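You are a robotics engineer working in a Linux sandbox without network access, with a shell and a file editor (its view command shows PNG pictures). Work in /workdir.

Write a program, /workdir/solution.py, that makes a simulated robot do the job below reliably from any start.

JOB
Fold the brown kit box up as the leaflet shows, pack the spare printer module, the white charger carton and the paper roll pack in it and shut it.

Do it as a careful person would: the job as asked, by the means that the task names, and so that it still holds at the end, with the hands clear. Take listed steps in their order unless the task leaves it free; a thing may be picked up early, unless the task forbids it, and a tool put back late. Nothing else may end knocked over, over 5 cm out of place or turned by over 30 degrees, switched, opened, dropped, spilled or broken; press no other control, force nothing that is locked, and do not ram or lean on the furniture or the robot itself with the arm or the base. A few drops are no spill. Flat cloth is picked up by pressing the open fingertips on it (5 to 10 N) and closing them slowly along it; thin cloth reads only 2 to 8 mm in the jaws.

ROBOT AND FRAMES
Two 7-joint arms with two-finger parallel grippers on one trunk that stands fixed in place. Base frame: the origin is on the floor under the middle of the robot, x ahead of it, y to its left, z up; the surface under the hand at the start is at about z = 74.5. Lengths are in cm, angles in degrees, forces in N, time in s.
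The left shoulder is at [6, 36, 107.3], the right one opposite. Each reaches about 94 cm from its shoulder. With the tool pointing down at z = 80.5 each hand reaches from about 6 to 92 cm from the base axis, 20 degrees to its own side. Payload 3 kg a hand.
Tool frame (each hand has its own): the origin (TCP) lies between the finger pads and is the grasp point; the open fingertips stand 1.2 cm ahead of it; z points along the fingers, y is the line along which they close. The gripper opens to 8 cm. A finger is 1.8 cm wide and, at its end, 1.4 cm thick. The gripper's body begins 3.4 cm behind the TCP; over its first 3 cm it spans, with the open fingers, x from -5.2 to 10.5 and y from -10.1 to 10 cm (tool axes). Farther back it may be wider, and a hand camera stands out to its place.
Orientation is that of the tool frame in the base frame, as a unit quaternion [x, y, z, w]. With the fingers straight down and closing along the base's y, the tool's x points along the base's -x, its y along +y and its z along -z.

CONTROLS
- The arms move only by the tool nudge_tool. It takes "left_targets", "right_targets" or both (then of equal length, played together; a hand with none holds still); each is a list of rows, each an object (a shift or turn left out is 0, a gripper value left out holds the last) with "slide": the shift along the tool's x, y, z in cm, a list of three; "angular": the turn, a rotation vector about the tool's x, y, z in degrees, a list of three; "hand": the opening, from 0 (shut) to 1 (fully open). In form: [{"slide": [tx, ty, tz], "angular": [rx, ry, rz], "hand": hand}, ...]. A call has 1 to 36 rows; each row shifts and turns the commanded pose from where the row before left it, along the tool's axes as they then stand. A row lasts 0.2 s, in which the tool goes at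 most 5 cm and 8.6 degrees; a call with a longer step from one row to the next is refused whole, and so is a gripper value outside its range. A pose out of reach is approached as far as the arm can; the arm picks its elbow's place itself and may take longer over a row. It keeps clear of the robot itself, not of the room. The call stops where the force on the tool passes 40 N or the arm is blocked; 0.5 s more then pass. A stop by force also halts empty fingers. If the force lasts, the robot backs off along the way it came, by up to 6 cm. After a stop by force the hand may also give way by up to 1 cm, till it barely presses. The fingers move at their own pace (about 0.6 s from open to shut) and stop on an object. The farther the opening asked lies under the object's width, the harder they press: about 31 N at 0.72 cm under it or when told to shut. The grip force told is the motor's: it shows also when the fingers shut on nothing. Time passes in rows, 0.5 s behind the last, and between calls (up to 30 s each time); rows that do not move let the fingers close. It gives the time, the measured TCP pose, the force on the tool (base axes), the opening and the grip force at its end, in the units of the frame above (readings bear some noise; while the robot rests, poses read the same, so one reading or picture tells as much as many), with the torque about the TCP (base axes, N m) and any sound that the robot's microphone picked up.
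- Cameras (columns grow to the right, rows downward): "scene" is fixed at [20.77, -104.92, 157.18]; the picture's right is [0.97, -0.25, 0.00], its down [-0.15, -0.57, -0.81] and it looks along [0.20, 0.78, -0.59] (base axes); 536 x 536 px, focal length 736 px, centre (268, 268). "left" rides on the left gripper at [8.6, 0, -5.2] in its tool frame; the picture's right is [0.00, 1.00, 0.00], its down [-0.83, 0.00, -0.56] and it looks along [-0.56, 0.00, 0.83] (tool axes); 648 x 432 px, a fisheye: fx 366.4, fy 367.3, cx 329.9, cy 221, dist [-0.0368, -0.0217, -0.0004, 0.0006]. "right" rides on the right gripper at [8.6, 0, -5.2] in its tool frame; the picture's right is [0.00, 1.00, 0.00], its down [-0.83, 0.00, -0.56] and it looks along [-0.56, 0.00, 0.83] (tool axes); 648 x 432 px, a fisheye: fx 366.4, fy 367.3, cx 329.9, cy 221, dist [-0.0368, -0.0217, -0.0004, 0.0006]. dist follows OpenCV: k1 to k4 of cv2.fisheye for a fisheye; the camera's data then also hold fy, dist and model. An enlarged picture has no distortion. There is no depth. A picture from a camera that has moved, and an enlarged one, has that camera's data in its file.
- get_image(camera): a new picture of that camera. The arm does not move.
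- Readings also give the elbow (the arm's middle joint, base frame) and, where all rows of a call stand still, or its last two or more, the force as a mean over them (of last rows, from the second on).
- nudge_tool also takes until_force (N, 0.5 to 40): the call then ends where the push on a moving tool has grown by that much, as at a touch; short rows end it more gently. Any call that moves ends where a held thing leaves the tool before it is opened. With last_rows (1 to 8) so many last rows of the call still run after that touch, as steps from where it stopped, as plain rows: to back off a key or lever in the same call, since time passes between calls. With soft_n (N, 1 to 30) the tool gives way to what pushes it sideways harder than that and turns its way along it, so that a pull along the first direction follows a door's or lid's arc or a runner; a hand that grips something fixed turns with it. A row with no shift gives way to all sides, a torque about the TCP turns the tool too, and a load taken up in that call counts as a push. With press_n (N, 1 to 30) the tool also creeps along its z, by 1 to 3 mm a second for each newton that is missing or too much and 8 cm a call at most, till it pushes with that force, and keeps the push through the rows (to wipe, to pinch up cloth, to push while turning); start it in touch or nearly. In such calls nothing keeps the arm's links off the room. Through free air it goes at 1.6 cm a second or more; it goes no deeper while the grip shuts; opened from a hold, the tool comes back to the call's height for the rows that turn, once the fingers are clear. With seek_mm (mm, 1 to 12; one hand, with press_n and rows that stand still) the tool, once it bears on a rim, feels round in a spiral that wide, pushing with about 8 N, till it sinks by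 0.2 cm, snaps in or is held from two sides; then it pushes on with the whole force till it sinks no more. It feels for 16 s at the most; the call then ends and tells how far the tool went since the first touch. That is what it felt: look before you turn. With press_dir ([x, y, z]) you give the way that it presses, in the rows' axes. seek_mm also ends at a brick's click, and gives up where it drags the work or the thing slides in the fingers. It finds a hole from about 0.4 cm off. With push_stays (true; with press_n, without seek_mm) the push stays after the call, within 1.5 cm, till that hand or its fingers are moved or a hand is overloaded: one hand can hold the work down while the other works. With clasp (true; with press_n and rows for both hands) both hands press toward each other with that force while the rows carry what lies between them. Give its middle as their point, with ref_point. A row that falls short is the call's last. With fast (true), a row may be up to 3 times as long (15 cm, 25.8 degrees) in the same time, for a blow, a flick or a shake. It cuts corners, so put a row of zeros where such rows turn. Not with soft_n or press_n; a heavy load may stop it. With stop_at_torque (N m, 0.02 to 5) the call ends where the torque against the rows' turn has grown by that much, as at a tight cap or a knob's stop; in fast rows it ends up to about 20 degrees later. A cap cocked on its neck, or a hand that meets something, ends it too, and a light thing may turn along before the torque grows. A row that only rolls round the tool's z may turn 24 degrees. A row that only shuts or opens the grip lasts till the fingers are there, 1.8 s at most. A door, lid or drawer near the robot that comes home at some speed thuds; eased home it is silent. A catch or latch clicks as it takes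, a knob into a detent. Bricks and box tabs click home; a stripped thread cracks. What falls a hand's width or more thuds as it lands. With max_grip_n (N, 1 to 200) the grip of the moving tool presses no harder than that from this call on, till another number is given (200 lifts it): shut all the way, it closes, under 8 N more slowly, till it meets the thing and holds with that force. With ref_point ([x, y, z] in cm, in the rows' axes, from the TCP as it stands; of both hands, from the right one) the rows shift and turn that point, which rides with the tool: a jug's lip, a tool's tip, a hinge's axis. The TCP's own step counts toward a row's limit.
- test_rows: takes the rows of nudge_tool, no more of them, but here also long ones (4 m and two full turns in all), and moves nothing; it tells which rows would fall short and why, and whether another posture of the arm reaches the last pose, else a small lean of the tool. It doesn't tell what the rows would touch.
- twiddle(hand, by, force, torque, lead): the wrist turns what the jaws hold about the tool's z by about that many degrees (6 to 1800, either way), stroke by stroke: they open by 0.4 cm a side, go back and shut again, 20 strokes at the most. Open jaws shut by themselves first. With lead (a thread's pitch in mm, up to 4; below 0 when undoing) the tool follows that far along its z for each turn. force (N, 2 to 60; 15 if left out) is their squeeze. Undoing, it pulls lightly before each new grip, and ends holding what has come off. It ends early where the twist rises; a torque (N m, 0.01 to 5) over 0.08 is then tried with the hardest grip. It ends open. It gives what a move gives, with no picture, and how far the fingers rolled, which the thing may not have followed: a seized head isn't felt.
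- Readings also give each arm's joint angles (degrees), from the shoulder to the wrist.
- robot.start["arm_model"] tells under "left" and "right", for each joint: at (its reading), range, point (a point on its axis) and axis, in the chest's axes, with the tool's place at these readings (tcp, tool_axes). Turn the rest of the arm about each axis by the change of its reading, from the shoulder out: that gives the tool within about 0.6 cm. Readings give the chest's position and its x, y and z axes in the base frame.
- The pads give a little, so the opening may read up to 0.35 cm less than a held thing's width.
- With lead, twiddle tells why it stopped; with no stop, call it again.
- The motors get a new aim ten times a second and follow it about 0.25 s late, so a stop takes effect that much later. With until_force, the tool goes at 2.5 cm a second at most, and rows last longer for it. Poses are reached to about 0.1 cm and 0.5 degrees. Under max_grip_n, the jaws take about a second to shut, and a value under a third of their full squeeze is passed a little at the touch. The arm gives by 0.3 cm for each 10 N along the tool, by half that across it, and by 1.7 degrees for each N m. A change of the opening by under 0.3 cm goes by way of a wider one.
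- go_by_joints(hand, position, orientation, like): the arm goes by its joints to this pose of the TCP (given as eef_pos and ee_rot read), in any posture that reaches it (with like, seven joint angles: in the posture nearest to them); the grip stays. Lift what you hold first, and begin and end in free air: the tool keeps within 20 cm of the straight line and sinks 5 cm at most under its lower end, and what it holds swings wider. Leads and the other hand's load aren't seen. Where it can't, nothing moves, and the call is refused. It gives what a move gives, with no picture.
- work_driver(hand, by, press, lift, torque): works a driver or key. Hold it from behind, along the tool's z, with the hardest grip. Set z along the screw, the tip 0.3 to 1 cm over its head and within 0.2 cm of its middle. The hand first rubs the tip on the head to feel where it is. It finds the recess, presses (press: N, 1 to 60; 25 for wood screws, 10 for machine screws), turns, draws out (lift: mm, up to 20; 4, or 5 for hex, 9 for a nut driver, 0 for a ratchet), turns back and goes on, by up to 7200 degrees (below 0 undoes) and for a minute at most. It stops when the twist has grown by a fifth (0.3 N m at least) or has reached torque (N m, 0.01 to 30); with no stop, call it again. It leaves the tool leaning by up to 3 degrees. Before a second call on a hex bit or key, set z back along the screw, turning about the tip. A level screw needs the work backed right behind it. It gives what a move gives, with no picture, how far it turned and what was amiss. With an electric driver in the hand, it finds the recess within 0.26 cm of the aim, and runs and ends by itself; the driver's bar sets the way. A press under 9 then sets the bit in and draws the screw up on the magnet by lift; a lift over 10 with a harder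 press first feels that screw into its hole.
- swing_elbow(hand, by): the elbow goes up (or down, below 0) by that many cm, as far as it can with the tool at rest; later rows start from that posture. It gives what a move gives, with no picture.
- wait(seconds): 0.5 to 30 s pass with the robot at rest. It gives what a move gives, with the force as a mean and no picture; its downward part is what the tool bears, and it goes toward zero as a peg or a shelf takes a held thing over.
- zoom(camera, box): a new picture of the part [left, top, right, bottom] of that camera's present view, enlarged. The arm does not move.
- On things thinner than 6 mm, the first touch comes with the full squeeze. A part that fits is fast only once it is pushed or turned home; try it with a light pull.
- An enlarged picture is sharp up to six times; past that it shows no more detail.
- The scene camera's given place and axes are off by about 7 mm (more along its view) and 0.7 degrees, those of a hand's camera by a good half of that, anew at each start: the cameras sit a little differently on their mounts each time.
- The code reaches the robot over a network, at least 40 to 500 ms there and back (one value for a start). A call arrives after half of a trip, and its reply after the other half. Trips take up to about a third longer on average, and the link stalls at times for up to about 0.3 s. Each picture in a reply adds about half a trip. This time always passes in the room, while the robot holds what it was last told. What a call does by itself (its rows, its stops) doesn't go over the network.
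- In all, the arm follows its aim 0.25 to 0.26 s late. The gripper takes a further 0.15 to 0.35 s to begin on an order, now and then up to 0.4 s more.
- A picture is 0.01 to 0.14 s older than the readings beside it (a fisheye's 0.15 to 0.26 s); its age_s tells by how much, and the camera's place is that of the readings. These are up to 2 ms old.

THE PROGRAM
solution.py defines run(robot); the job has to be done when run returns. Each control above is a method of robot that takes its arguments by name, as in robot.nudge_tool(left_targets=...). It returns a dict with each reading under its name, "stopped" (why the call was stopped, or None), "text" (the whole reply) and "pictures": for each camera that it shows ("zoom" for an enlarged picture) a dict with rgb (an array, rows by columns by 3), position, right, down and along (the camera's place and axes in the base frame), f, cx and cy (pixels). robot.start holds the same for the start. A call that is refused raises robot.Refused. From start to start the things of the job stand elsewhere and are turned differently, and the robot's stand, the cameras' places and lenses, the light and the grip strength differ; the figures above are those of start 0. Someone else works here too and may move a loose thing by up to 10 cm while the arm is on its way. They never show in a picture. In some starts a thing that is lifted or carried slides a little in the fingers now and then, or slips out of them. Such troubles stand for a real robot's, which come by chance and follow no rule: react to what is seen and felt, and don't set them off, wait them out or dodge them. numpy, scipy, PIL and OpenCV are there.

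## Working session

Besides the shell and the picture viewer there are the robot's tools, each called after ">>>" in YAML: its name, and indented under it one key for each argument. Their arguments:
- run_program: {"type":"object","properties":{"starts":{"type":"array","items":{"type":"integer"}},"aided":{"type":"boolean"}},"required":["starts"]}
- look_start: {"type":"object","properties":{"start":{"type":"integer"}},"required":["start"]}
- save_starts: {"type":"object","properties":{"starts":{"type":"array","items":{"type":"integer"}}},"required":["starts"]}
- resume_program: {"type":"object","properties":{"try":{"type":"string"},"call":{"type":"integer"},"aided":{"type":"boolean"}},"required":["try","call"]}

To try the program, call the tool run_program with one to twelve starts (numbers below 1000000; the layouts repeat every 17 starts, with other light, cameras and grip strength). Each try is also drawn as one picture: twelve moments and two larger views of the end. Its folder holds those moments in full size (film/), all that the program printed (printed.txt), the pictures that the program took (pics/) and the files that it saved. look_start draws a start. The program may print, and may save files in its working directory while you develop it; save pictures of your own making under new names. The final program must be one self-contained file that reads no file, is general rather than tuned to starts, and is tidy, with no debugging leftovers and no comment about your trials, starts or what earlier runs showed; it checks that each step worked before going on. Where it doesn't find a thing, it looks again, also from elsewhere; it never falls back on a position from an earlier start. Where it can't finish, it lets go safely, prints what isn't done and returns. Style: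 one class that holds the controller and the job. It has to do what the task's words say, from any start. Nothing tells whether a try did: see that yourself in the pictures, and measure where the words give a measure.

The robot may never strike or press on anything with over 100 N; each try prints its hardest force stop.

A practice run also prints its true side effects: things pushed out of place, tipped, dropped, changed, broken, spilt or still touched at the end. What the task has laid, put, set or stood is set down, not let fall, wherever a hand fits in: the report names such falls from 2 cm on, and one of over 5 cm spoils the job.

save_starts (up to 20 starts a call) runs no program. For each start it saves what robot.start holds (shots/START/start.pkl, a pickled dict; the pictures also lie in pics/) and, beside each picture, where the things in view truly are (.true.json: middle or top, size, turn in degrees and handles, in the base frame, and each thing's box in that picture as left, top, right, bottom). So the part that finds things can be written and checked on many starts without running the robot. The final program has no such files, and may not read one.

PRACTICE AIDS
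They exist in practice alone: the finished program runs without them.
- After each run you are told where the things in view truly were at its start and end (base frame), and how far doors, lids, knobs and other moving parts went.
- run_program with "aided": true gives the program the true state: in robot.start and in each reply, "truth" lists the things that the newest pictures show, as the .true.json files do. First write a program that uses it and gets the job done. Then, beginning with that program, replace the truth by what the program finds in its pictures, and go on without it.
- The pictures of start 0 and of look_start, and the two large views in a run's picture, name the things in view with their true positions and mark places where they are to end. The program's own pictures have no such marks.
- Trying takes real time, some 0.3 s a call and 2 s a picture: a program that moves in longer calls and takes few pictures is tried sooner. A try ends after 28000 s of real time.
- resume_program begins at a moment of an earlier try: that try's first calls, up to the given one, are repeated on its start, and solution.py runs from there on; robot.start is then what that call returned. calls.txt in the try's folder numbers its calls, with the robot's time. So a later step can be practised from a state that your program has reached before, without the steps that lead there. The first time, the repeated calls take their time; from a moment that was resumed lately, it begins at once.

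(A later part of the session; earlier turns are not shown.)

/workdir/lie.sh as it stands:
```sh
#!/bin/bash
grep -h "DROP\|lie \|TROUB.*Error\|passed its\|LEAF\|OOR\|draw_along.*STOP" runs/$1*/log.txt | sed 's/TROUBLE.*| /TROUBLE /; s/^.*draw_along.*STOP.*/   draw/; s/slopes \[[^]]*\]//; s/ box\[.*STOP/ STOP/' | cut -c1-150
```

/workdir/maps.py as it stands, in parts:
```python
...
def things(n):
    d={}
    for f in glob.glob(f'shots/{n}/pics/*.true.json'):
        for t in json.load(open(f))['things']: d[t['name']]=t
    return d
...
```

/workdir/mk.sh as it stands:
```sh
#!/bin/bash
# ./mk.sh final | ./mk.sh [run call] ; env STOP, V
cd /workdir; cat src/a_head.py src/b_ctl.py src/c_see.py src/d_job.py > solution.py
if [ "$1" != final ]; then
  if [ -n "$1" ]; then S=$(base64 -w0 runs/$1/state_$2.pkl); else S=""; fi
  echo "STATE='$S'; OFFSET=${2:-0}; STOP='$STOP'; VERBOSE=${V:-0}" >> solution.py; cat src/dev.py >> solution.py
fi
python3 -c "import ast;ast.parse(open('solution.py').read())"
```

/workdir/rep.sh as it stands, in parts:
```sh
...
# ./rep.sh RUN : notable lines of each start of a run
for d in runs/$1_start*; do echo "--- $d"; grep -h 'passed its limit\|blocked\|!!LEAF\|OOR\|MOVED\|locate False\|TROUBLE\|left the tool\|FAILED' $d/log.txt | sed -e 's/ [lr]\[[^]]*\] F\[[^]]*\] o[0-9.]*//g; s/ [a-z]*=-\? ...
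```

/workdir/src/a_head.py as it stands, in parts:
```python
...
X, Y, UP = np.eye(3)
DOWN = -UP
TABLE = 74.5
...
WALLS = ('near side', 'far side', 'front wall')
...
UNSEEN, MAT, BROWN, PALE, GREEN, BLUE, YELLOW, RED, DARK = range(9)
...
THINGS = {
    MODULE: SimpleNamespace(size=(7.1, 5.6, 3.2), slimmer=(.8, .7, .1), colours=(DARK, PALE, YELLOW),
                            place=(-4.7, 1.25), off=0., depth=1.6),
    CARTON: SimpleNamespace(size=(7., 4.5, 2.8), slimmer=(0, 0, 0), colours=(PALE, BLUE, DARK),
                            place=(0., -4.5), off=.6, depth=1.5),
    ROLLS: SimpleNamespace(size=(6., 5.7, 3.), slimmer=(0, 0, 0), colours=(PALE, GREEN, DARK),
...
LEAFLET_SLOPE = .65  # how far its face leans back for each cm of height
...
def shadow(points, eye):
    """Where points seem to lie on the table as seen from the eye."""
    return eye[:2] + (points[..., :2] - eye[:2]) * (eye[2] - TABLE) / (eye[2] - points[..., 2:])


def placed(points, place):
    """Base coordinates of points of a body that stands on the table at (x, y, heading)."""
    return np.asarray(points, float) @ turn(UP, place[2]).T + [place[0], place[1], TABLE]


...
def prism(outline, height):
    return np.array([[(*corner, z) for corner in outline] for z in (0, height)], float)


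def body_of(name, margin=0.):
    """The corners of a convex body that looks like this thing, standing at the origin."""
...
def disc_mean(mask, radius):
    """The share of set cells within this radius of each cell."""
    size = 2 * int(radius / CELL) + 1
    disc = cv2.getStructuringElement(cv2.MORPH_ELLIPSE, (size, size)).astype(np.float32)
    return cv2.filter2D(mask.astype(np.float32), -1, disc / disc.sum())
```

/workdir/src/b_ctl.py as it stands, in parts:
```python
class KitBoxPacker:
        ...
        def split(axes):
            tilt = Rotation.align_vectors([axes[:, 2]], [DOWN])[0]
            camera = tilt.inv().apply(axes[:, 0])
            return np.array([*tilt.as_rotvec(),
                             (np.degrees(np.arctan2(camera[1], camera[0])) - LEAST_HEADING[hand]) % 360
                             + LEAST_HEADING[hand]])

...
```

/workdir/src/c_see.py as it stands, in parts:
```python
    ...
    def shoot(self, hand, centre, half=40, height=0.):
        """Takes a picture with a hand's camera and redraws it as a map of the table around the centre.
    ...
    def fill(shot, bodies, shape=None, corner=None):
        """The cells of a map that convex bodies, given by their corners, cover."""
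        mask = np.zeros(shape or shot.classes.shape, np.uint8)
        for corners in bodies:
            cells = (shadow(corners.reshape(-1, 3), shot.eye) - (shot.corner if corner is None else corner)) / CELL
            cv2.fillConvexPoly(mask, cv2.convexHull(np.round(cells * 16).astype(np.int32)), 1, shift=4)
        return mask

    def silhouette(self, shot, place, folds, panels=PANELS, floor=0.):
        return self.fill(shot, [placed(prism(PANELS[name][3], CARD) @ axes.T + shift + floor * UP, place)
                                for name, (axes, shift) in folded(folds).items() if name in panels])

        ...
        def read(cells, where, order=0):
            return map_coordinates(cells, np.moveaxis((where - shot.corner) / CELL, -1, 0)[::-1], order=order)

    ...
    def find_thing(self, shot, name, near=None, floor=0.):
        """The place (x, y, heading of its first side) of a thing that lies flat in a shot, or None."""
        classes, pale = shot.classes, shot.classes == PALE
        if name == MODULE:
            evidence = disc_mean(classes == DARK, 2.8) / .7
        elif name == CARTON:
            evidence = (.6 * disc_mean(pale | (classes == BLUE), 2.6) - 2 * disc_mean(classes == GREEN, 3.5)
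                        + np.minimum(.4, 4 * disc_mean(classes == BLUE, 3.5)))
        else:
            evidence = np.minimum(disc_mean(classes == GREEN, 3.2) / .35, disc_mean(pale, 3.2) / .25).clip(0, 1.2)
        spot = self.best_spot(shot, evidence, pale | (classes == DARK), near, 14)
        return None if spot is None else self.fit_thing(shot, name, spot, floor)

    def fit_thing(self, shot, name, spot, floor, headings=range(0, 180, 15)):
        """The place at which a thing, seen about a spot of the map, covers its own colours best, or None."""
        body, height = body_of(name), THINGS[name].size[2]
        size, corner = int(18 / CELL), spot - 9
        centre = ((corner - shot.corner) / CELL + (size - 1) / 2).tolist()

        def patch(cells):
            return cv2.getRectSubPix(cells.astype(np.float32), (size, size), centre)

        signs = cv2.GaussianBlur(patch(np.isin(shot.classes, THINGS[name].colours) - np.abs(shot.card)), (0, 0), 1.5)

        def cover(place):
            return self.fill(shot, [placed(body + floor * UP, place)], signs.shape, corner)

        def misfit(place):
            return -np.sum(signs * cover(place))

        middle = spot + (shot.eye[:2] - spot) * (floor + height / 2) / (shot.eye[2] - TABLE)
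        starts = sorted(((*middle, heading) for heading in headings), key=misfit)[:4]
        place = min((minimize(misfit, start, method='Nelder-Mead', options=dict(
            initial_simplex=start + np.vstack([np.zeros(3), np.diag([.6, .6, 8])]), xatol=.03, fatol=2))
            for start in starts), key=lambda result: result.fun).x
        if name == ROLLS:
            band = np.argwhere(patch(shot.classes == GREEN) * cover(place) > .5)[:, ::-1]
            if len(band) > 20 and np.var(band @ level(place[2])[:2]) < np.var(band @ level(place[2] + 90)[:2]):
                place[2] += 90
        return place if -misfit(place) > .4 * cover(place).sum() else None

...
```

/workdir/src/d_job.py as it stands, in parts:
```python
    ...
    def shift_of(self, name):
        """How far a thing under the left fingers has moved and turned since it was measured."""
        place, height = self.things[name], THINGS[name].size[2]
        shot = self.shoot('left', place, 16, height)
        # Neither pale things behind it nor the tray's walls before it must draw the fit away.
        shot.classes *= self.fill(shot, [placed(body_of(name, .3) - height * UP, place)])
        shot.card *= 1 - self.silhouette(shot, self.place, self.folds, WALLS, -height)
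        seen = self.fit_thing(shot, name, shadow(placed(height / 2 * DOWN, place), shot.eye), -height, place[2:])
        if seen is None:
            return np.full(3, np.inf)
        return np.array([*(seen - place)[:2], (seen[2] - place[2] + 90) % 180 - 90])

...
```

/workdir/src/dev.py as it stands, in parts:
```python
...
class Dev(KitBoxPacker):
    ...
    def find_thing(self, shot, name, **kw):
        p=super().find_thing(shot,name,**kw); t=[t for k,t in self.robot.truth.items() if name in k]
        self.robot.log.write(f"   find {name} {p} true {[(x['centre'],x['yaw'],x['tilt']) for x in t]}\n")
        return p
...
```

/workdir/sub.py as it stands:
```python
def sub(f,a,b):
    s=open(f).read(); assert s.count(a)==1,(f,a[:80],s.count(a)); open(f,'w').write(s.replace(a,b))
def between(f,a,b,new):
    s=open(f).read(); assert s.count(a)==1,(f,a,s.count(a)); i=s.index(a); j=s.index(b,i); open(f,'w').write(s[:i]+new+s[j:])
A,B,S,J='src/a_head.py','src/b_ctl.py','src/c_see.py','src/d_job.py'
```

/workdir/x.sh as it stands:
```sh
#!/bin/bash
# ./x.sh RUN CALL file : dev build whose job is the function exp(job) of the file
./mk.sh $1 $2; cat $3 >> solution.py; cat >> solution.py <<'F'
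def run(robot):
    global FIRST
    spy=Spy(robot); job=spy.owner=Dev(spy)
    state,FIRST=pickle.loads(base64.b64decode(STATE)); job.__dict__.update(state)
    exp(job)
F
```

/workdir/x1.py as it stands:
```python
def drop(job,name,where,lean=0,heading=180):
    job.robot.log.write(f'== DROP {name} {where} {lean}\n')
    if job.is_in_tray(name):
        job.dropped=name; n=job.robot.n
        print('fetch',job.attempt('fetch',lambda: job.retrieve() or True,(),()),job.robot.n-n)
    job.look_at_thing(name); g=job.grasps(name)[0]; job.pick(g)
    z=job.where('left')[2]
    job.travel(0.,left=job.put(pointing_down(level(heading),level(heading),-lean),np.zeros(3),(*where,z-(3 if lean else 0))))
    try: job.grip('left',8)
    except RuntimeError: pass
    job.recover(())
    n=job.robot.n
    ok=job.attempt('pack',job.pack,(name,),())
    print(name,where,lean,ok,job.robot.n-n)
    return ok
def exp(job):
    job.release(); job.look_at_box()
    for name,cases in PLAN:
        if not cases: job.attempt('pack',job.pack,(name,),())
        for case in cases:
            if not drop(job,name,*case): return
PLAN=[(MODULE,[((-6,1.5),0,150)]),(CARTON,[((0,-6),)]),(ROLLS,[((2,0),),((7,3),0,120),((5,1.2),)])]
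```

```bash
cd /workdir && ./lie.sh 084; awk '/DROP paper roll pack \(7/{f=1} f' runs/084_start43/log.txt | sed -e 's/ [a-z]*=-\?[0-9]*//g; s/box\[[^]]*\] -\?[0-9]*//' | grep -v "look:\|shoot:\|let_go" | cut -c1-170 | sed -n 24,70p; ls runs/084_start43/pics | tail -12
```

```text
== DROP printer module (-6, 1.5) 0
   lie module [-4.87  2.59  2.07] tilt 3 h 125  cost 1.4 | err [0.1 0.1 0.2] tilt 0 yaw 124 [74.8, 78.0]
   draw
   lie module [-2.83  1.14  2.32] tilt 30 h 125  cost 0.0 | err [0.1 0.  0.1] tilt 26 yaw 125 [74.0, 79.4]
   lie module [ 6.77 21.8   1.59] tilt 1 h 180  cost 0.0 | err [ 0.2  0.1 -0. ] tilt 0 yaw 0 [74.5, 77.7]
== DROP charger carton (0, -6) 0
   lie carton [-0.42 -6.29  1.87] tilt 1 h 7  cost 0.1 | err [0.1 0.1 0.2] tilt 0 yaw 7 [74.8, 77.6]
   lie carton [ 6.61 21.96  1.45] tilt 0 h 180  cost 0.0 | err [0.2 0.  0.1] tilt 0 yaw 0 [74.5, 77.3]
== DROP paper roll pack (2, 0) 0
   lie l pack [2.09 0.7  3.02] tilt 35 h 179  cost 2.4 | err [ 0.  -0.1 -0.1] tilt 32 yaw 87 [74.8, 80.3]
   draw
   lie l pack [2.6  0.86 1.95] tilt 2 h 176  cost 2.0 | err [ 0.1 -0.1  0.2] tilt 0 yaw 85 [74.8, 77.8]
   draw
   lie l pack [5.32 0.99 2.25] tilt 5 h 85  cost 0.2 | err [ 0.3 -0.1  0.5] tilt 0 yaw 85 [74.8, 77.8]
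   lie l pack [ 6.59 22.53  1.61] tilt 2 h 90  cost 0.0 | err [ 0.1 -0.1  0.1] tilt 0 yaw 0 [74.5, 77.5]
== DROP paper roll pack (7, 3) 0
   lie l pack [5.21 0.93 2.37] tilt 10 h 87  cost 0.1 | err [ 0.2 -0.   0.6] tilt 0 yaw 86 [74.8, 77.8]
   lie l pack [ 9.54 22.71  1.56] tilt 1 h 90  cost 0.0 | err [0.  0.1 0.1] tilt 0 yaw 0 [74.5, 77.5]
   lie l pack [6.41 1.86 3.58] tilt 57 h 110  cost 1.9 | err [0.3 0.  0.1] tilt 53 yaw 19 [74.8, 81.2]
   draw
   lie l pack [4.07 1.01 3.46] tilt 90 h 109  cost 0.1 | err [0.1 0.  0.4] tilt 90 yaw 59 [74.8, 80.5]
   lie l pack [ 7.   29.33  6.65] tilt 30 h 16  cost 0.0 | err [-0.1  5.1  5.1] tilt 0 yaw 90 [74.5, 77.5]
   TROUBLE RuntimeError: the paper roll pack was not between the fingers
   lie l pack [ 6.98 29.16  6.14] tilt 30 h 18  cost 0.0 | err [-0.1  4.9  4.6] tilt 0 yaw 90 [74.5, 77.5]
   TROUBLE RuntimeError: the paper roll pack was not between the fingers
   lie l pack [ 6.98 28.84  5.96] tilt 28 h 16  cost 0.0 | err [-0.2  4.6  4.5] tilt 0 yaw 90 [74.5, 77.5]
   TROUBLE RuntimeError: the paper roll pack was not between the fingers
   lie l pack [ 7.05 28.96  6.27] tilt 25 h 13  cost 0.0 | err [-0.1  4.8  4.8] tilt 0 yaw 90 [74.5, 77.5]
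   TROUBLE RuntimeError: the paper roll pack was not between the fingers
   lie l pack [ 6.88 29.28  6.35] tilt 29 h 16  cost 0.0 | err [-0.2  5.1  4.9] tilt 0 yaw 90 [74.5, 77.5]
   TROUBLE RuntimeError: the paper roll pack was not between the fingers
#551 1271 drop:1650<exp:1663 l[6.93 2.96 8.64] F[ 0.4  0.  -0.8] o5.69  HELD[0.1 0.  0.7]t1
#552 1273 grip:310<drop:1651 l[6.93 2.97 8.64] F[-0.1  0.  -0.1] o7.97  MOVED oll pack[-0.9 -1.3 -4.4]t53
   TROUBLE 
   locate True [50.07 -1.73 -3.5 ] share 1.00
== pack at 558
   lie l pack [6.41 1.86 3.58] tilt 57 h 110 slopes [ 0.    0.84 -0.54] cost 1.9 | err [0.3 0.  0.1] tilt 53 yaw 19 [74.8, 81.2]
#567 1312 draw_along:978<retrieve:992 l[ 6.31  1.91 10.01] F[-0.3 -0.  -0.1] o0.02 
#568 1313 draw_along:978<retrieve:992 l[6.54 1.79 9.3 ] F[ 0.7 -0.4  0.7] o0.02 
#569 1315 draw_along:979<retrieve:992 l[6.55 1.8  7.88] F[-0.3 -0.1  0. ] o0.02  STOP stopped in row 7 (left hand): the force on the tool changed by as much as was asked;
#570 1317 draw_along:980<retrieve:992 l[5.54 0.75 8.16] F[-1.2  0.2  4.7] o0.02  MOVED oll pack[-0.5 -0.4  0.1]t64
#571 1319 draw_along:981<retrieve:992 l[ 5.41  0.62 14.02] F[-0.2  0.1 -0.8] o0.02  MOVED oll pack[-1.7 -0.3 -0.5]t90
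   lie l pack [4.07 1.01 3.46] tilt 90 h 109 slopes [-0.02  1.   -0.01] cost 0.1 | err [0.1 0.  0.4] tilt 90 yaw 59 [74.8, 80.5]
#584 1351 pick:906<put_aside:967 l[3.82 1.02 9.38] F[ 0.5  0.7 -1.3] o7.57 
#585 1352 pick:906<put_aside:967 l[4.21 0.95 8.5 ] F[ 0.9  0.8 -0.6] o7.57 
#586 1355 pick:909<put_aside:967 l[4.18 0.89 4.21] F[-0.9  0.5 -0.6] o7.57 
#587 1358 grip:310<pick:912 l[4.18 0.89 4.21] F[0.  0.1 0.1] o5.97  HELD[ 0.1 -0.1  1.1]t90
#588 1359 pick:917<put_aside:967 l[ 4.22  0.94 10.58] F[ 0.4  0.4 -0.2] o5.97  HELD[0.1 0.  1.1]t90
#589 1360 set_down:926<put_aside:968 l[ 4.22  0.92 10.54] F[ 0.2 -0.1 -0.6] o5.97  HELD[0.1 0.  1. ]t90
#590 1363 set_down:929<put_aside:968 l[ 7.64 22.61 10.48] F[ 0.1  0.3 -0.8] o5.97  HELD[ 0.1 -0.   1.1]t52
#591 1364 set_down:932<put_aside:968 l[ 7.57 22.73 10.32] F[-1.3 -0.2 -0.4] o5.97  HELD[0.1 0.  1.1]t52
#592 1370 set_down:933<put_aside:968 l[ 7.63 22.78  3.94] F[-0.3 -0.   0. ] o5.97  STOP stopped in row 24 (left hand): the force on the tool changed by as much as was ask
#593 1372 grip:310<set_down:937 l[ 7.6  22.68  3.94] F[ 0.1  0.2 -0.1] o6.57  MOVED oll pack[-0.1  2.2 -1.7]t0
#594 1373 set_down:938<put_aside:968 l[ 7.42 22.62 10.9 ] F[-0.   0.4 -0.7] o6.57 
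   lie l pack [ 7.   29.33  6.65] tilt 30 h 16 slopes [0.5  0.03 0.86] cost 0.0 | err [-0.1  5.1  5.1] tilt 0 yaw 90 [74.5, 77.5]
#605 1402 pick:906<put_aside:967 l[ 6.9  29.26 11.91] F[0.2 0.2 0.9] o7.29 
#606 1403 pick:906<put_aside:967 l[ 7.03 29.22 11.2 ] F[ 0.4 -0.8  0.2] o7.29 
#607 1405 pick:909<put_aside:967 l[ 7.1  29.21  7.33] F[ 0.3 -0.8  0. ] o7.29 
#608 1409 grip:310<pick:912 l[ 7.09 29.2   7.33] F[0.1 0.1 0. ] o0.01 
#609 1412 grip:310<pick:913 l[ 7.09 29.2   7.33] F[-0.2 -0.1 -0.1] o7.26 
   TROUBLE "solution.py", line 967, in put_aside | "solution.py", line 915, in pick | raise RuntimeError(f'the {name} was not between the fingers') | RuntimeError: the pa
   locate True [50.09 -1.79 -3.54] share 1.00
   lie l pack [ 6.98 29.16  6.14] tilt 30 h 18 slopes [ 0.49 -0.05  0.87] cost 0.0 | err [-0.1  4.9  4.6] tilt 0 yaw 90 [74.5, 77.5]
#625 1451 pick:906<put_aside:967 l[ 6.94 29.07 11.34] F[-0.2  0.2 -1.3] o7.26 
#626 1452 pick:906<put_aside:967 l[ 6.97 29.21 10.87] F[ 0.9 -0.4  0.2] o7.26 
#627 1454 pick:909<put_aside:967 l[ 7.03 29.26  7.16] F[ 0.  -0.3 -0.1] o7.26 
#628 1458 grip:310<pick:912 l[ 7.04 29.26  7.15] F[-0.1 -0.  -0. ] o0.0 
#629 1461 grip:310<pick:913 l[ 7.04 29.26  7.15] F[ 0.   0.1 -0.1] o7.37 
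   TROUBLE "solution.py", line 967, in put_aside | "solution.py", line 915, in pick | raise RuntimeError(f'the {name} was not between the fingers') | RuntimeError: the pa
   locate True [50.06 -1.78 -3.54] share 1.00
   lie l pack [ 6.98 28.84  5.96] tilt 28 h 16 slopes [0.47 0.   0.89] cost 0.0 | err [-0.2  4.6  4.5] tilt 0 yaw 90 [74.5, 77.5]
#645 1500 pick:906<put_aside:967 l[ 7.12 28.79 11.09] F[ 0.3  0.5 -0.9] o7.29 
#646 1501 pick:906<put_aside:967 l[ 6.94 28.83 10.32] F[ 1.2 -0.3  0.4] o7.29 
#647 1503 pick:909<put_aside:967 l[ 6.9  28.92  6.68] F[ 0.  -0.8  0.8] o7.29 
#648 1508 grip:310<pick:912 l[ 6.9  28.92  6.69] F[ 0.1 -0.1 -0. ] o0.0 
#649 1510 grip:310<pick:913 l[ 6.9  28.92  6.69] F[-0.3 -0.1 -0. ] o7.28 
   TROUBLE "solution.py", line 967, in put_aside | "solution.py", line 915, in pick | raise RuntimeError(f'the {name} was not between the fingers') | RuntimeError: the pa
   locate True [50.09 -1.65 -3.52] share 1.00
742_left.json
742_left.png
744_left.json
744_left.png
747_left.json
747_left.png
749_left.json
749_left.png
752_left.json
752_left.png
762_right.json
762_right.png
```

```bash
cd /workdir && python3 -c "
from PIL import Image
import glob
f=sorted(glob.glob('runs/084_start43/pics/*_left.png'))[-4:]
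im=Image.new('RGB',(1296,864))
for i,p in enumerate(f): im.paste(Image.open(p),(648*(i%2),432*(i//2)))
im.save('/tmp/v.png'); print(f)"
```

```text
['runs/084_start43/pics/744_left.png', 'runs/084_start43/pics/747_left.png', 'runs/084_start43/pics/749_left.png', 'runs/084_start43/pics/752_left.png']
```

View /tmp/v.png

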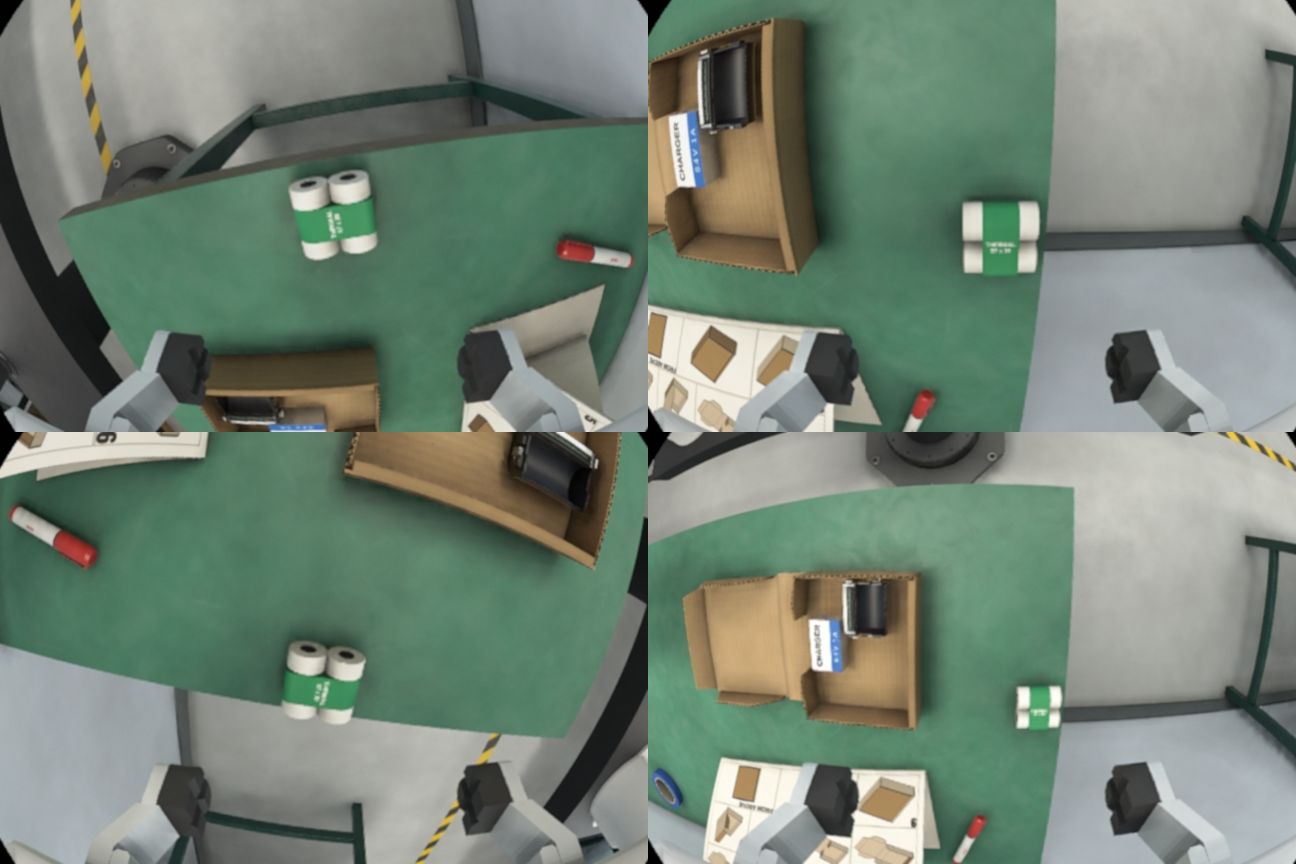

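```bash
cd /workdir && cat > e1.py <<'E'
exec(open('sub.py').read())
between(S,'''    @staticmethod
    def best_spot''','''        if near is not None:''','''    @staticmethod
    def table_in(shot):
        """The cells of a map that lie within the outline of the mat."""
        table = np.zeros_like(shot.classes)
        mat = cv2.morphologyEx((shot.classes == MAT).astype(np.uint8), cv2.MORPH_OPEN, np.ones((9, 9)))
        return cv2.fillConvexPoly(table, cv2.convexHull(cv2.findNonZero(mat)), 1) if mat.any() else table

    def best_spot(self, shot, evidence, clutter, near, within):
        """The spot of the table with the most evidence for a thing and the least clutter round it, or None."""
        ring = (disc_mean(clutter, 8) * 64 - disc_mean(clutter, 6) * 36) / 28
        allowed = self.table_in(shot)
''')
between(S,'''        """A map that is 1 on a thing's''','''                - np.abs(shot.card) * (1''','''        """A map that is 1 on a thing's colours and -1 on mat and card, but 0 on other things and off the table."""
        others = [placed(body_of(other, .3), self.things[other]) for other in self.things if other != name]
        if self.leaflet is not None:
            others.append(prism(self.leaflet, 0) + TABLE * UP + [[(0, 0, 0)], [(12 * LEAFLET_SLOPE, 0, 12)]])
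        return (np.isin(shot.classes, THINGS[name].colours) * self.table_in(shot) * (1 - self.fill(shot, others))
''')
between(J,'''        corners = [placed([(x, y, 0) for x in (-wide''','''        area = cv2.convexHull''','''        sweeps = [(self.place, 13, 11)] if self.folds['front wall'] > 80 else [
            (self.place, 13, 17), (self.stations['near side'], 17, 19.5), (self.stations['walls'], 17, 23),
            (self.stations['lid'], 14, 12)]
        corners = [placed([(x, y, 0) for x in (-wide, wide) for y in (-33, front)], place) for place, wide, front in sweeps]
''')
E
python3 e1.py && sed -i 's/^PLAN=.*/PLAN=[(MODULE,[]),(CARTON,[]),(ROLLS,[((7,3),0,120),((5,1.2),),((4,24),),((5,-14),)])]/' x1.py && ./x.sh 078_start43 275 x1.py; sed -n '/def put_aside/,/def draw_along/p' src/d_job.py
```

```text
    def put_aside(self, name, shot, lie=None):
        """Moves a thing to the nearest free spot of the mat in a shot, turned so that it is easy to grip."""
        if not lie:
            self.look_at_thing(name)
        own = self.fill(shot, [placed(body_of(name, 1.5), self.things[name])])
        room = cv2.erode(((shot.classes == MAT) | (own > 0)).astype(np.uint8),
                         np.ones((int(9 / CELL), int(9.5 / CELL))), borderValue=0)
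        spots = shot.corner + 8 * CELL * np.argwhere(room[::8, ::8])[:, ::-1]
        spots = [spot for spot, clearance in zip(spots, self.clearances(spots))
                 if clearance > 5.2 and 30 < np.linalg.norm(spot - SHOULDER['left']) < 70
                 and self.past_leaflet(np.array([[*spot, TABLE]]))[0] < -12
                 and all(np.linalg.norm(spot - place[:2]) > 9 for other, place in self.things.items() if other != name)]
        if not spots:
            raise RuntimeError(f'there is no room to put the {name} aside')
        spot = min(spots, key=lambda spot: np.linalg.norm(spot - self.things[name][:2]))
        grasp = self.grasps(name, True, lie)[0]
        heading = min((90, 270) if grasp.across else (0, 180), key=lambda angle: abs(angle - grasp.heading))
        spin, (position, axes) = turn(UP, heading - grasp.heading) @ grasp.righting, grasp.pose
        middle = np.array([*spot, TABLE - np.min(grasp.corners @ spin[2])])
        self.pick(grasp)
        self.set_down(grasp, (middle + spin @ (position - grasp.middle), spin @ axes))
        self.things[name] = np.array([*spot, heading - 90 * grasp.across])

    def draw_along(self, name, lie):
```

>>> resume_program:
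  try: "078_start43"
  call: 275
  aided: true

```text
start 43: the program ran to its end; ended at 1596 s after 423 calls; force stops 0; side effects: none; picture: runs/085_start43/film.png
truly, at the start (base frame, cm): brown kit box middle [44.1, -21.1, 74.6], turned -180.0 degrees; spare printer module middle [61.7, 18.9, 76.1], turned -98.0 degrees; brown kit box inside top [44.1, -21.2, 74.8], turned -180.0 degrees; white charger carton middle [56.8, 3.1, 75.9], turned 105.0 degrees; paper roll pack middle [48.2, 13.7, 76.0], turned 115.0 degrees; brown kit box back wall middle [44.1, -31.5, 74.6], turned to -0.0 degrees (shut 90.0, open 0.0); brown kit box left back ear middle [56.3, -31.5, 74.6], turned to 0.0 degrees (shut 90.0, open 0.0); brown kit box left side middle [56.4, -21.1, 74.6], turned to 0.0 degrees (shut 90.0, open 0.0); brown kit box lid middle [44.1, -41.5, 74.6], turned to 0.0 degrees (shut 90.0, open 0.0); brown kit box left lid wing middle [55.3, -41.8, 74.6], turned to 0.0 degrees (shut 90.0, open 0.0); brown kit box right back ear middle [31.9, -31.5, 74.6], turned to 0.0 degrees (shut 90.0, open 0.0); brown kit box right side middle [31.9, -21.1, 74.6], turned to 0.0 degrees (shut 90.0, open 0.0); brown kit box right lid wing middle [33.0, -41.8, 74.6], turned to 0.0 degrees (shut 90.0, open 0.0); brown kit box front wall middle [44.1, -10.6, 74.6], turned to -0.0 degrees (shut 90.0, open 0.0); brown kit box lid flap middle [44.1, -51.0, 74.6], turned to 0.0 degrees (shut 90.0, open 0.0); brown kit box left front ear middle [56.3, -10.6, 74.6], turned to -0.0 degrees (shut 90.0, open 0.0)
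truly, at the end (base frame, cm): brown kit box middle [50.2, -1.5, 74.6], turned 177.0 degrees; spare printer module middle [45.5, -0.1, 76.4], turned 176.0 degrees; brown kit box inside top [50.1, -1.6, 74.8], turned 177.0 degrees; white charger carton middle [49.4, -6.1, 76.2], turned 178.0 degrees; paper roll pack middle [54.9, -0.7, 76.3], turned 87.0 degrees; brown kit box wall top middle [50.6, 6.1, 79.8], turned to 84.8 degrees (shut 90.0, open 0.0); brown kit box left side middle [59.8, -2.0, 77.2], turned to 89.8 degrees (shut 90.0, open 0.0); brown kit box inner wall middle [50.6, 5.7, 77.3], turned to 94.4 degrees (shut 90.0, open 0.0); brown kit box front wall middle [50.6, 6.4, 77.2], turned to 89.5 degrees (shut 90.0, open 0.0); brown kit box left front ear middle [57.3, 5.7, 77.2], turned to 89.6 degrees (shut 90.0, open 0.0); brown kit box left back ear middle [56.5, -9.7, 77.2], turned to 84.6 degrees (shut 90.0, open 0.0); brown kit box right back ear middle [42.9, -8.8, 77.2], turned to 86.8 degrees (shut 90.0, open 0.0); brown kit box right side middle [40.5, -0.9, 77.2], turned to 90.0 degrees (shut 90.0, open 0.0); brown kit box back wall middle [49.6, -11.9, 74.6], turned to 0.0 degrees (shut 90.0, open 0.0); brown kit box lid flap middle [48.6, -30.2, 77.6], turned to 57.3 degrees (shut 90.0, open 0.0); brown kit box left lid wing middle [58.2, -22.5, 77.1], turned to 91.3 degrees (shut 90.0, open 0.0)
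truly, parts that move: brown kit box back wall turns from 90 (shut) to 0 (open) degrees: -0 at the start, -0 to 0.1 on the way, 0 at the end; brown kit box left back ear turns from 90 (shut) to 0 (open) degrees: 0 at the start, 0 to 86.7 on the way, 84.6 at the end; brown kit box left side turns from 90 (shut) to 0 (open) degrees: 0 at the start, 0 to 89.9 on the way, 89.8 at the end; brown kit box lid turns from 90 (shut) to 0 (open) degrees: 0 at the start, 0 to 5.2 on the way, 4 at the end; brown kit box left lid wing turns from 90 (shut) to 0 (open) degrees: 0 at the start, 0 to 91.3 on the way, 91.3 at the end; brown kit box right back ear turns from 90 (shut) to 0 (open) degrees: 0 at the start, 0 to 86.9 on the way, 86.8 at the end; brown kit box right side turns from 90 (shut) to 0 (open) degrees: 0 at the start, 0 to 90 on the way, 90 at the end; brown kit box right lid wing turns from 90 (shut) to 0 (open) degrees: 0 at the start, 0 to 93 on the way, 92.9 at the end
paper roll pack (7, 3) 0 True 50
fetch: a finger met something beside the paper roll pack
fetch True 49
paper roll pack (5, 1.2) 0 True 50
fetch: a finger met something beside the paper roll pack
fetch: a finger met something beside the paper roll pack
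fetch True 68
pack: the paper roll pack was not between the fingers
paper roll pack (4, 24) 0 True 50
fetch True 30
paper roll pack (5, -14) 0 True 28
```

```bash
cd /workdir && cat t_see.py | head -60; ./lie.sh 085 | tail -22
```

```text
import glob,json,re,time,sys
src=open('src/a_head.py').read()+'class K:\n'+open('src/c_see.py').read()
exec(src)
np.set_printoptions(suppress=True,precision=2,linewidth=200)
def load(f):
    p=json.load(open(f[:-4]+'.json')); p={k:(np.array(v) if isinstance(v,list) else v) for k,v in p.items()}; p['rgb']=cv2.imread(f)[...,::-1]; return p
def new():
    k=K(); k.mounts={h:np.zeros(6) for h in HANDS}; k.folds={n:0. for n in PANELS if n!='floor'}; k.place=np.array([45,-15,0.])
    k.rim_spots={n:k.spots_along(np.array(p[3],float)) for n,p in PANELS.items()}; return k
PAL=np.array([(0,0,0),(60,110,40),(90,140,190),(255,255,255),(0,255,0),(255,80,0),(0,255,255),(0,0,255),(90,90,90)],np.uint8)
def truth(n):
    T={}
    for f in glob.glob(f'shots/{n%17}/pics/*.true.json'):
        for t in json.load(open(f))['things']: T[t['name']]=t
    return T
NAMES={MODULE:'spare printer module',CARTON:'white charger carton',ROLLS:'paper roll pack'}
def err(p,t,per=180): return None if p is None else np.array([*(p[:2]-t['centre'][:2]),(p[2]-t['yaw']+per/2)%per-per/2])
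if __name__=='__main__':
  ims=[]
  for n in (2,3,10,11,12):
    k=new(); T=truth(n); fs=[f for f in sorted(glob.glob(f'runs/056_start{n}/pics/*_[lr]*.png')) if '/000' not in f]
    t0=time.time(); r=k.redraw(load(fs[0]),'right',8,(52,-22),45); l=k.redraw(load(fs[1]),'left',8,(52,5),40); t1=time.time()
    ok=k.locate(r,anywhere=True); t2=time.time()
    print(n,ok,err(k.place,T['brown kit box']),'share %.2f'%k.fit_box([r],k.place,k.folds)[3],'t %.1f %.1f'%(t1-t0,t2-t1),'leaf',k.find_leaflet([r,l]).ravel(),k.find_table_edge([r,l]))
    t0=time.time()
    for m,nm in NAMES.items():
        e=[]
        for f in fs[2:]:
            p=load(f); c=shadow(p['position']+p['along'],p['position'])
            if np.linalg.norm(c-T[nm]['centre'][:2])<2: e=err(k.find_thing(k.redraw(p,'left',8,c,22),m,c),T[nm])
        print('   ',m,err(k.find_thing(l,m),T[nm]),e)
    print('   t',time.time()-t0)
    if n in (2,11): ims+=[cv2.resize(PAL[s.classes],(480,480),interpolation=cv2.INTER_NEAREST) for s in (r,l)]
  cv2.imwrite('pics/v.png',cv2.hconcat(ims))
   lie l pack [ 6.83 18.2   1.61] tilt 1 h 180  cost 0.0 | err [ 0.1 -0.   0.1] tilt 0 yaw 90 [74.5, 77.5]
== DROP paper roll pack (5, 1.2) 0
   lie l pack [5.02 0.91 2.23] tilt 4 h 88  cost 0.1 | err [ 0.2 -0.   0.4] tilt 0 yaw 87 [74.8, 77.8]
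   TROUBLE RuntimeError: a finger met something beside the paper roll pack
   lie l pack [5.08 1.06 2.3 ] tilt 8 h 88  cost 0.2 | err [ 0.2 -0.   0.5] tilt 0 yaw 87 [74.8, 77.8]
   lie l pack [ 7.03 16.81  1.57] tilt 2 h 89  cost 0.0 | err [ 0.2 -0.   0.1] tilt 0 yaw 179 [74.5, 77.5]
   lie l pack [5.24 1.04 2.33] tilt 9 h 88  cost 0.2 | err [ 0.2 -0.   0.5] tilt 0 yaw 87 [74.8, 77.8]
   lie l pack [ 6.98 16.53  1.61] tilt 1 h 89  cost 0.0 | err [0.1 0.1 0.1] tilt 0 yaw 178 [74.5, 77.5]
== DROP paper roll pack (4, 24) 0
   lie l pack [5.23 1.04 2.19] tilt 1 h 87  cost 0.2 | err [ 0.3 -0.   0.4] tilt 0 yaw 86 [74.8, 77.8]
   TROUBLE RuntimeError: a finger met something beside the paper roll pack
   lie l pack [5.23 1.1  2.29] tilt 6 h 85  cost 0.3 | err [ 0.3 -0.1  0.5] tilt 0 yaw 86 [74.8, 77.8]
   TROUBLE RuntimeError: a finger met something beside the paper roll pack
   lie l pack [5.29 1.08 2.28] tilt 10 h 87  cost 0.2 | err [ 0.3 -0.1  0.5] tilt 0 yaw 86 [74.8, 77.8]
   lie l pack [ 7.06 16.7   1.56] tilt 1 h 89  cost 0.0 | err [ 0.1 -0.   0.1] tilt 0 yaw 179 [74.5, 77.5]
   lie l pack [-20.12  32.43   3.28] tilt 58 h 138  cost 0.0 | err [-23.4   9.9   1.8] tilt 0 yaw 86 [74.5, 77.5]
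   TROUBLE RuntimeError: the paper roll pack was not between the fingers
   lie l pack [ 3.83 23.98  1.55] tilt 1 h 175  cost 0.0 | err [ 0.  -0.   0.1] tilt 0 yaw 86 [74.5, 77.5]
== DROP paper roll pack (5, -14) 0
   lie l pack [5.16 1.08 2.27] tilt 7 h 88  cost 0.2 | err [ 0.2 -0.1  0.5] tilt 0 yaw 87 [74.8, 77.8]
   lie l pack [ 4.04 17.22  1.53] tilt 0 h 89  cost 0.0 | err [0.2 0.  0. ] tilt 0 yaw 0 [74.5, 77.5]
   lie l pack [  5.07 -13.64   1.64] tilt 5 h 87  cost 0.0 | err [ 0.1  0.1 -0.3] tilt 2 yaw 87 [74.8, 78.0]
```

```bash
cd /workdir && ls runs/078_start44/pics/*.png | head -8; grep -c "shoot:" runs/078_start44/log.txt; ls runs/078_start44/pics/*.png | wc -l; grep -n -B2 "find " runs/078_start44/log.txt | cut -c1-130 | head -30; cat > t_find.py <<'E'
import glob,json,re,sys,pickle,os,types
def build(d):
    ns={}; exec(''.join(open(f'{d}/{f}.py').read() for f in ('a_head','b_ctl','c_see','d_job')),ns); return ns
import numpy as np, cv2
np.set_printoptions(suppress=True,precision=2,linewidth=200)
def load(f):
    p=json.load(open(f[:-4]+'.json')); p={k:(np.array(v) if isinstance(v,list) else v) for k,v in p.items()}; p['rgb']=cv2.imread(f)[...,::-1]; return p
NS=[build(d) for d in sys.argv[2:]]
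errs=[[] for _ in NS]
for d in sorted(sum((glob.glob(f'runs/{r}_start*') for r in sys.argv[1].split(',')),[])):
    pics=[f for f in sorted(glob.glob(d+'/pics/*.png')) if '/000' not in f]
    states=sorted(glob.glob(d+'/state_*.pkl'),key=lambda f:int(f.split('_')[-1][:-4]))
    if len(states)<3: continue
    st=pickle.load(open(states[1],'rb'))[0]
    k=-1; last=''; prev=''
    for l in open(d+'/log.txt'):
        if l.startswith('#'):
            if 'shoot:' in l: k+=1; last=prev
            elif 'look:' in l: prev=l
        m=re.match(r'   find (.*?) (\[.*?\]|None) true \[\(\[(.*?)\], (.*?), (\d+)\)',l)
        if not m or not pics[k].endswith('left.png'): continue
        name=m[1]; t=np.array([*map(float,m[3].split(',')[:2]),float(m[4])]); close='look_for' not in last
        if m[2]=='None' or np.linalg.norm(np.array(m[2][1:-1].split(),float)[:2]-t[:2])>1.5: continue
        p=load(pics[k]); out=[]
        for ns,e in zip(NS,errs):
            J=ns['KitBoxPacker'].__new__(ns['KitBoxPacker']); J.__dict__.update(st); J.reply={'left_opening':8}
            J.robot=types.SimpleNamespace(get_image=lambda camera:{'pictures':{'left':p}})
            s=J.shoot('left',t if close else (52,14),24 if close else 40)
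            r=J.find_thing(s,name,near=t if close else None,floor=.28*('pack:' in last or 'stow:' in last))
            x=np.full(3,99.) if r is None else np.array([*(r-t)[:2],(r[2]-t[2]+90*(name=='paper roll pack')+90)%180-90])
            e.append((close,*x)); out.append(x)
        if np.any(np.abs(out[0]-out[-1])>(.3,.3,4)): print(pics[k],name,close,*out)
for e in errs:
    e=np.array(e)
    for c in (0,1):
        x=np.abs(e[e[:,0]==c,1:]); print('close' if c else 'far',len(x),np.median(x,0),np.percentile(x,95,axis=0),x.max(0))
E
cp -r src src_085; cat > e1.py <<'E'
exec(open('sub.py').read())
between(S,'''    @staticmethod
    def table_in''','''    def best_spot''','''    def table_in(self, shot):
        """The cells of a map that lie within the outline of the mat and do not show the leaflet."""
        table = np.zeros_like(shot.classes)
        mat = cv2.morphologyEx((shot.classes == MAT).astype(np.uint8), cv2.MORPH_OPEN, np.ones((25, 25)))
        if mat.any():
            cv2.fillConvexPoly(table, cv2.convexHull(cv2.findNonZero(mat)), 1)
        if self.leaflet is not None:
            face = prism(self.leaflet, 0) + TABLE * UP + [[(0, 0, 0)], [(12 * LEAFLET_SLOPE, 0, 12)]]
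            table &= 1 - self.fill(shot, [face])
        return table

''')
sub(S,'''        if self.leaflet is not None:
            others.append(prism(self.leaflet, 0) + TABLE * UP + [[(0, 0, 0)], [(12 * LEAFLET_SLOPE, 0, 12)]])
''','')
sub(S,'''        return None if spot is None else self.fit_thing(shot, name, spot, floor)
''','''        return None if spot is None else self.fit_thing(shot, name, self.table_in(shot), spot, floor)
''')
sub(S,'''    def fit_thing(self, shot, name, spot, floor, headings=range(0, 180, 15)):
        """The place at which a thing, seen about a spot of the map, covers its own colours best, or None."""
''','''    def fit_thing(self, shot, name, region, spot, floor, headings=range(0, 180, 15)):
        """The place about a spot of the map at which a thing covers most of its colours in a region, or None."""
''')
sub(S,'''        signs = cv2.GaussianBlur(patch(np.isin(shot.classes, THINGS[name].colours) - np.abs(shot.card)), (0, 0), 1.5)
''','''        own = np.isin(shot.classes, THINGS[name].colours) * region
        signs = cv2.GaussianBlur(patch(own - np.abs(shot.card)), (0, 0), 1.5)
''')
between(J,'''        shot.classes *= self.fill''','''        if seen is None''','''        region = self.fill(shot, [placed(body_of(name, .3) - height * UP, place)])
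        shot.card *= 1 - self.silhouette(shot, self.place, self.folds, WALLS, -height)
        seen = self.fit_thing(shot, name, region, shadow(placed(height / 2 * DOWN, place), shot.eye), -height, place[2:])
''')
E
python3 e1.py; time python3 t_find.py 078,077 src_085 src
```

```text
runs/078_start44/pics/000_left.png
runs/078_start44/pics/000_right.png
runs/078_start44/pics/000_scene.png
runs/078_start44/pics/002_right.png
runs/078_start44/pics/003_left.png
runs/078_start44/pics/006_right.png
runs/078_start44/pics/009_right.png
runs/078_start44/pics/012_left.png
48
51
1:== find the blank at 0
--
18-#13 27 look:687<look_for_things:747 l[-1.59 33.55 38.4 ] F[ 0.1  0.3 -0. ] o8.0 r[ 10.14 -27.3   25.98] F[ 0.3 -0.2 -0. ] o8.01
19-#14 0 shoot:393<look:689 
20:   find charger carton [68.18 12.54 58.07] true [([68.3, 12.7, 75.9], -122.0, 0)]
21:   find paper roll pack [34.3   4.48 73.04] true [([34.3, 4.5, 76.0], 163.0, 0)]
22:   find printer module [41.06 14.32  3.48] true [([40.9, 14.5, 76.1], -178.0, 0)]
23-#15 30 look:687<look_at_thing:765 l[-3.95 33.56 19.1 ] F[ 0.  -0.1 -0.6] o8.0 r[ 10.14 -27.37  25.92] F[-0.3 -0.2  0.3] o8.01 b
24-#16 0 shoot:393<look:689 
25:   find printer module [41.02 14.4   0.58] true [([40.9, 14.5, 76.1], -178.0, 0)]
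--
39-#29 54 look:687<look_for_things:747 l[-1.72 33.41 37.97] F[-0.3  0.2  0.6] o7.98 r[ 10.2  -27.33  26.03] F[ 0.2 -0.2  0.2] o8.0
40-#30 0 shoot:393<look:689 
41:   find charger carton [68.25 12.56 58.68] true [([68.3, 12.7, 75.9], -122.0, 0)]
42:   find paper roll pack [34.35  4.5  73.08] true [([34.3, 4.5, 76.0], 163.0, 0)]
43:   find printer module [ 42.19  15.9  180.35] true [([42.1, 16.0, 76.1], -179.0, 0)]
44-#31 57 look:687<look_at_thing:765 l[-8.57 22.7  19.45] F[-0.3 -0.  -0.8] o7.98 r[ 10.18 -27.32  26.  ] F[-0.1  0.2  0.2] o8.01 
45-#32 0 shoot:393<look:689 
46:   find paper roll pack [34.36  4.53 73.42] true [([34.3, 4.5, 76.0], 163.0, 0)]
--
59-#42 78 look:687<look_for_things:747 l[-1.84 33.58 38.17] F[-0.5 -0.6  0.2] o7.99 r[ 10.13 -27.52  26.04] F[ 0.5 -0.4 -0.4] o8.0
60-#43 0 shoot:393<look:689 
61:   find charger carton [68.19 12.59 58.55] true [([68.3, 12.7, 75.9], -122.0, 0)]
62:   find paper roll pack [41.27  5.04 66.14] true [([41.3, 5.1, 76.0], 156.0, 0)]
63:   find printer module [ 42.14  15.85 181.8 ] true [([42.1, 16.0, 76.1], -179.0, 0)]
64-#44 82 look:687<look_at_thing:765 l[-1.86 24.61 19.23] F[ 0.1  0.1 -0.4] o7.99 r[ 10.22 -27.08  26.11] F[-0.  -0.3 -0.3] o8.01 
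65-#45 0 shoot:393<look:689 
66:   find paper roll pack [41.32  5.09 65.84] true [([41.3, 5.1, 76.0], 156.0, 0)]
--
80-#58 109 look:687<look_for_things:747 l[-1.72 33.85 38.01] F[ 0.  -0.2  0. ] o7.95 r[ 10.13 -27.34  26.03] F[-0.   0.1 -0.2] o8.
far 129 [0.07 0.13 0.68] [0.33 0.31 3.6 ] [0.62 0.8  5.51]
close 128 [0.1  0.09 0.41] [0.29 0.23 2.22] [0.43 0.36 4.  ]
far 129 [0.07 0.13 0.68] [0.33 0.31 3.6 ] [0.62 0.8  5.51]
close 128 [0.1  0.09 0.41] [0.29 0.23 2.22] [0.43 0.36 4.  ]
real	2m1.966s
user	1m45.965s
sys	0m5.960s
```

```bash
cd /workdir && python3 - <<'E'
import glob,pickle,numpy as np
np.set_printoptions(suppress=True,precision=1,linewidth=200)
out=[]
for d in sorted(glob.glob('runs/07[3-8]_start*')):
    st=sorted(glob.glob(d+'/state_*.pkl'),key=lambda f:int(f.split('_')[-1][:-4]))
    if len(st)>2:
        s=pickle.load(open(st[1],'rb'))[0]; l=s['leaflet']
        out.append(f"{d.split('start')[1]}:{np.linalg.norm(l[1]-l[0]):.0f}" if l is not None else 'None')
print(' '.join(out))
E
cat > e1.py <<'E'
exec(open('sub.py').read())
between(S,'''    def table_in''','''    def best_spot''','''    @staticmethod
    def table_in(shot):
        """The cells of a map that lie within the outline of the mat."""
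        table = np.zeros_like(shot.classes)
        mat = cv2.morphologyEx((shot.classes == MAT).astype(np.uint8), cv2.MORPH_OPEN, np.ones((25, 25)))
        return cv2.fillConvexPoly(table, cv2.convexHull(cv2.findNonZero(mat)), 1) if mat.any() else table

''')
sub(S,'''        return (np.isin(shot.classes, THINGS[name].colours) * self.table_in''','''        if self.leaflet is not None:
            others.append(prism(self.leaflet, 0) + TABLE * UP + [[(0, 0, 0)], [(12 * LEAFLET_SLOPE, 0, 12)]])
        return (np.isin(shot.classes, THINGS[name].colours) * self.table_in''')
E
python3 e1.py; ./mk.sh
```

```text
22:42 31:42 32:40 33:43 34:42 35:42 36:34 37:42 38:42 39:42 40:41 41:43 42:42 43:42 44:42 45:42 46:42 47:42 48:42 49:40 50:42
```

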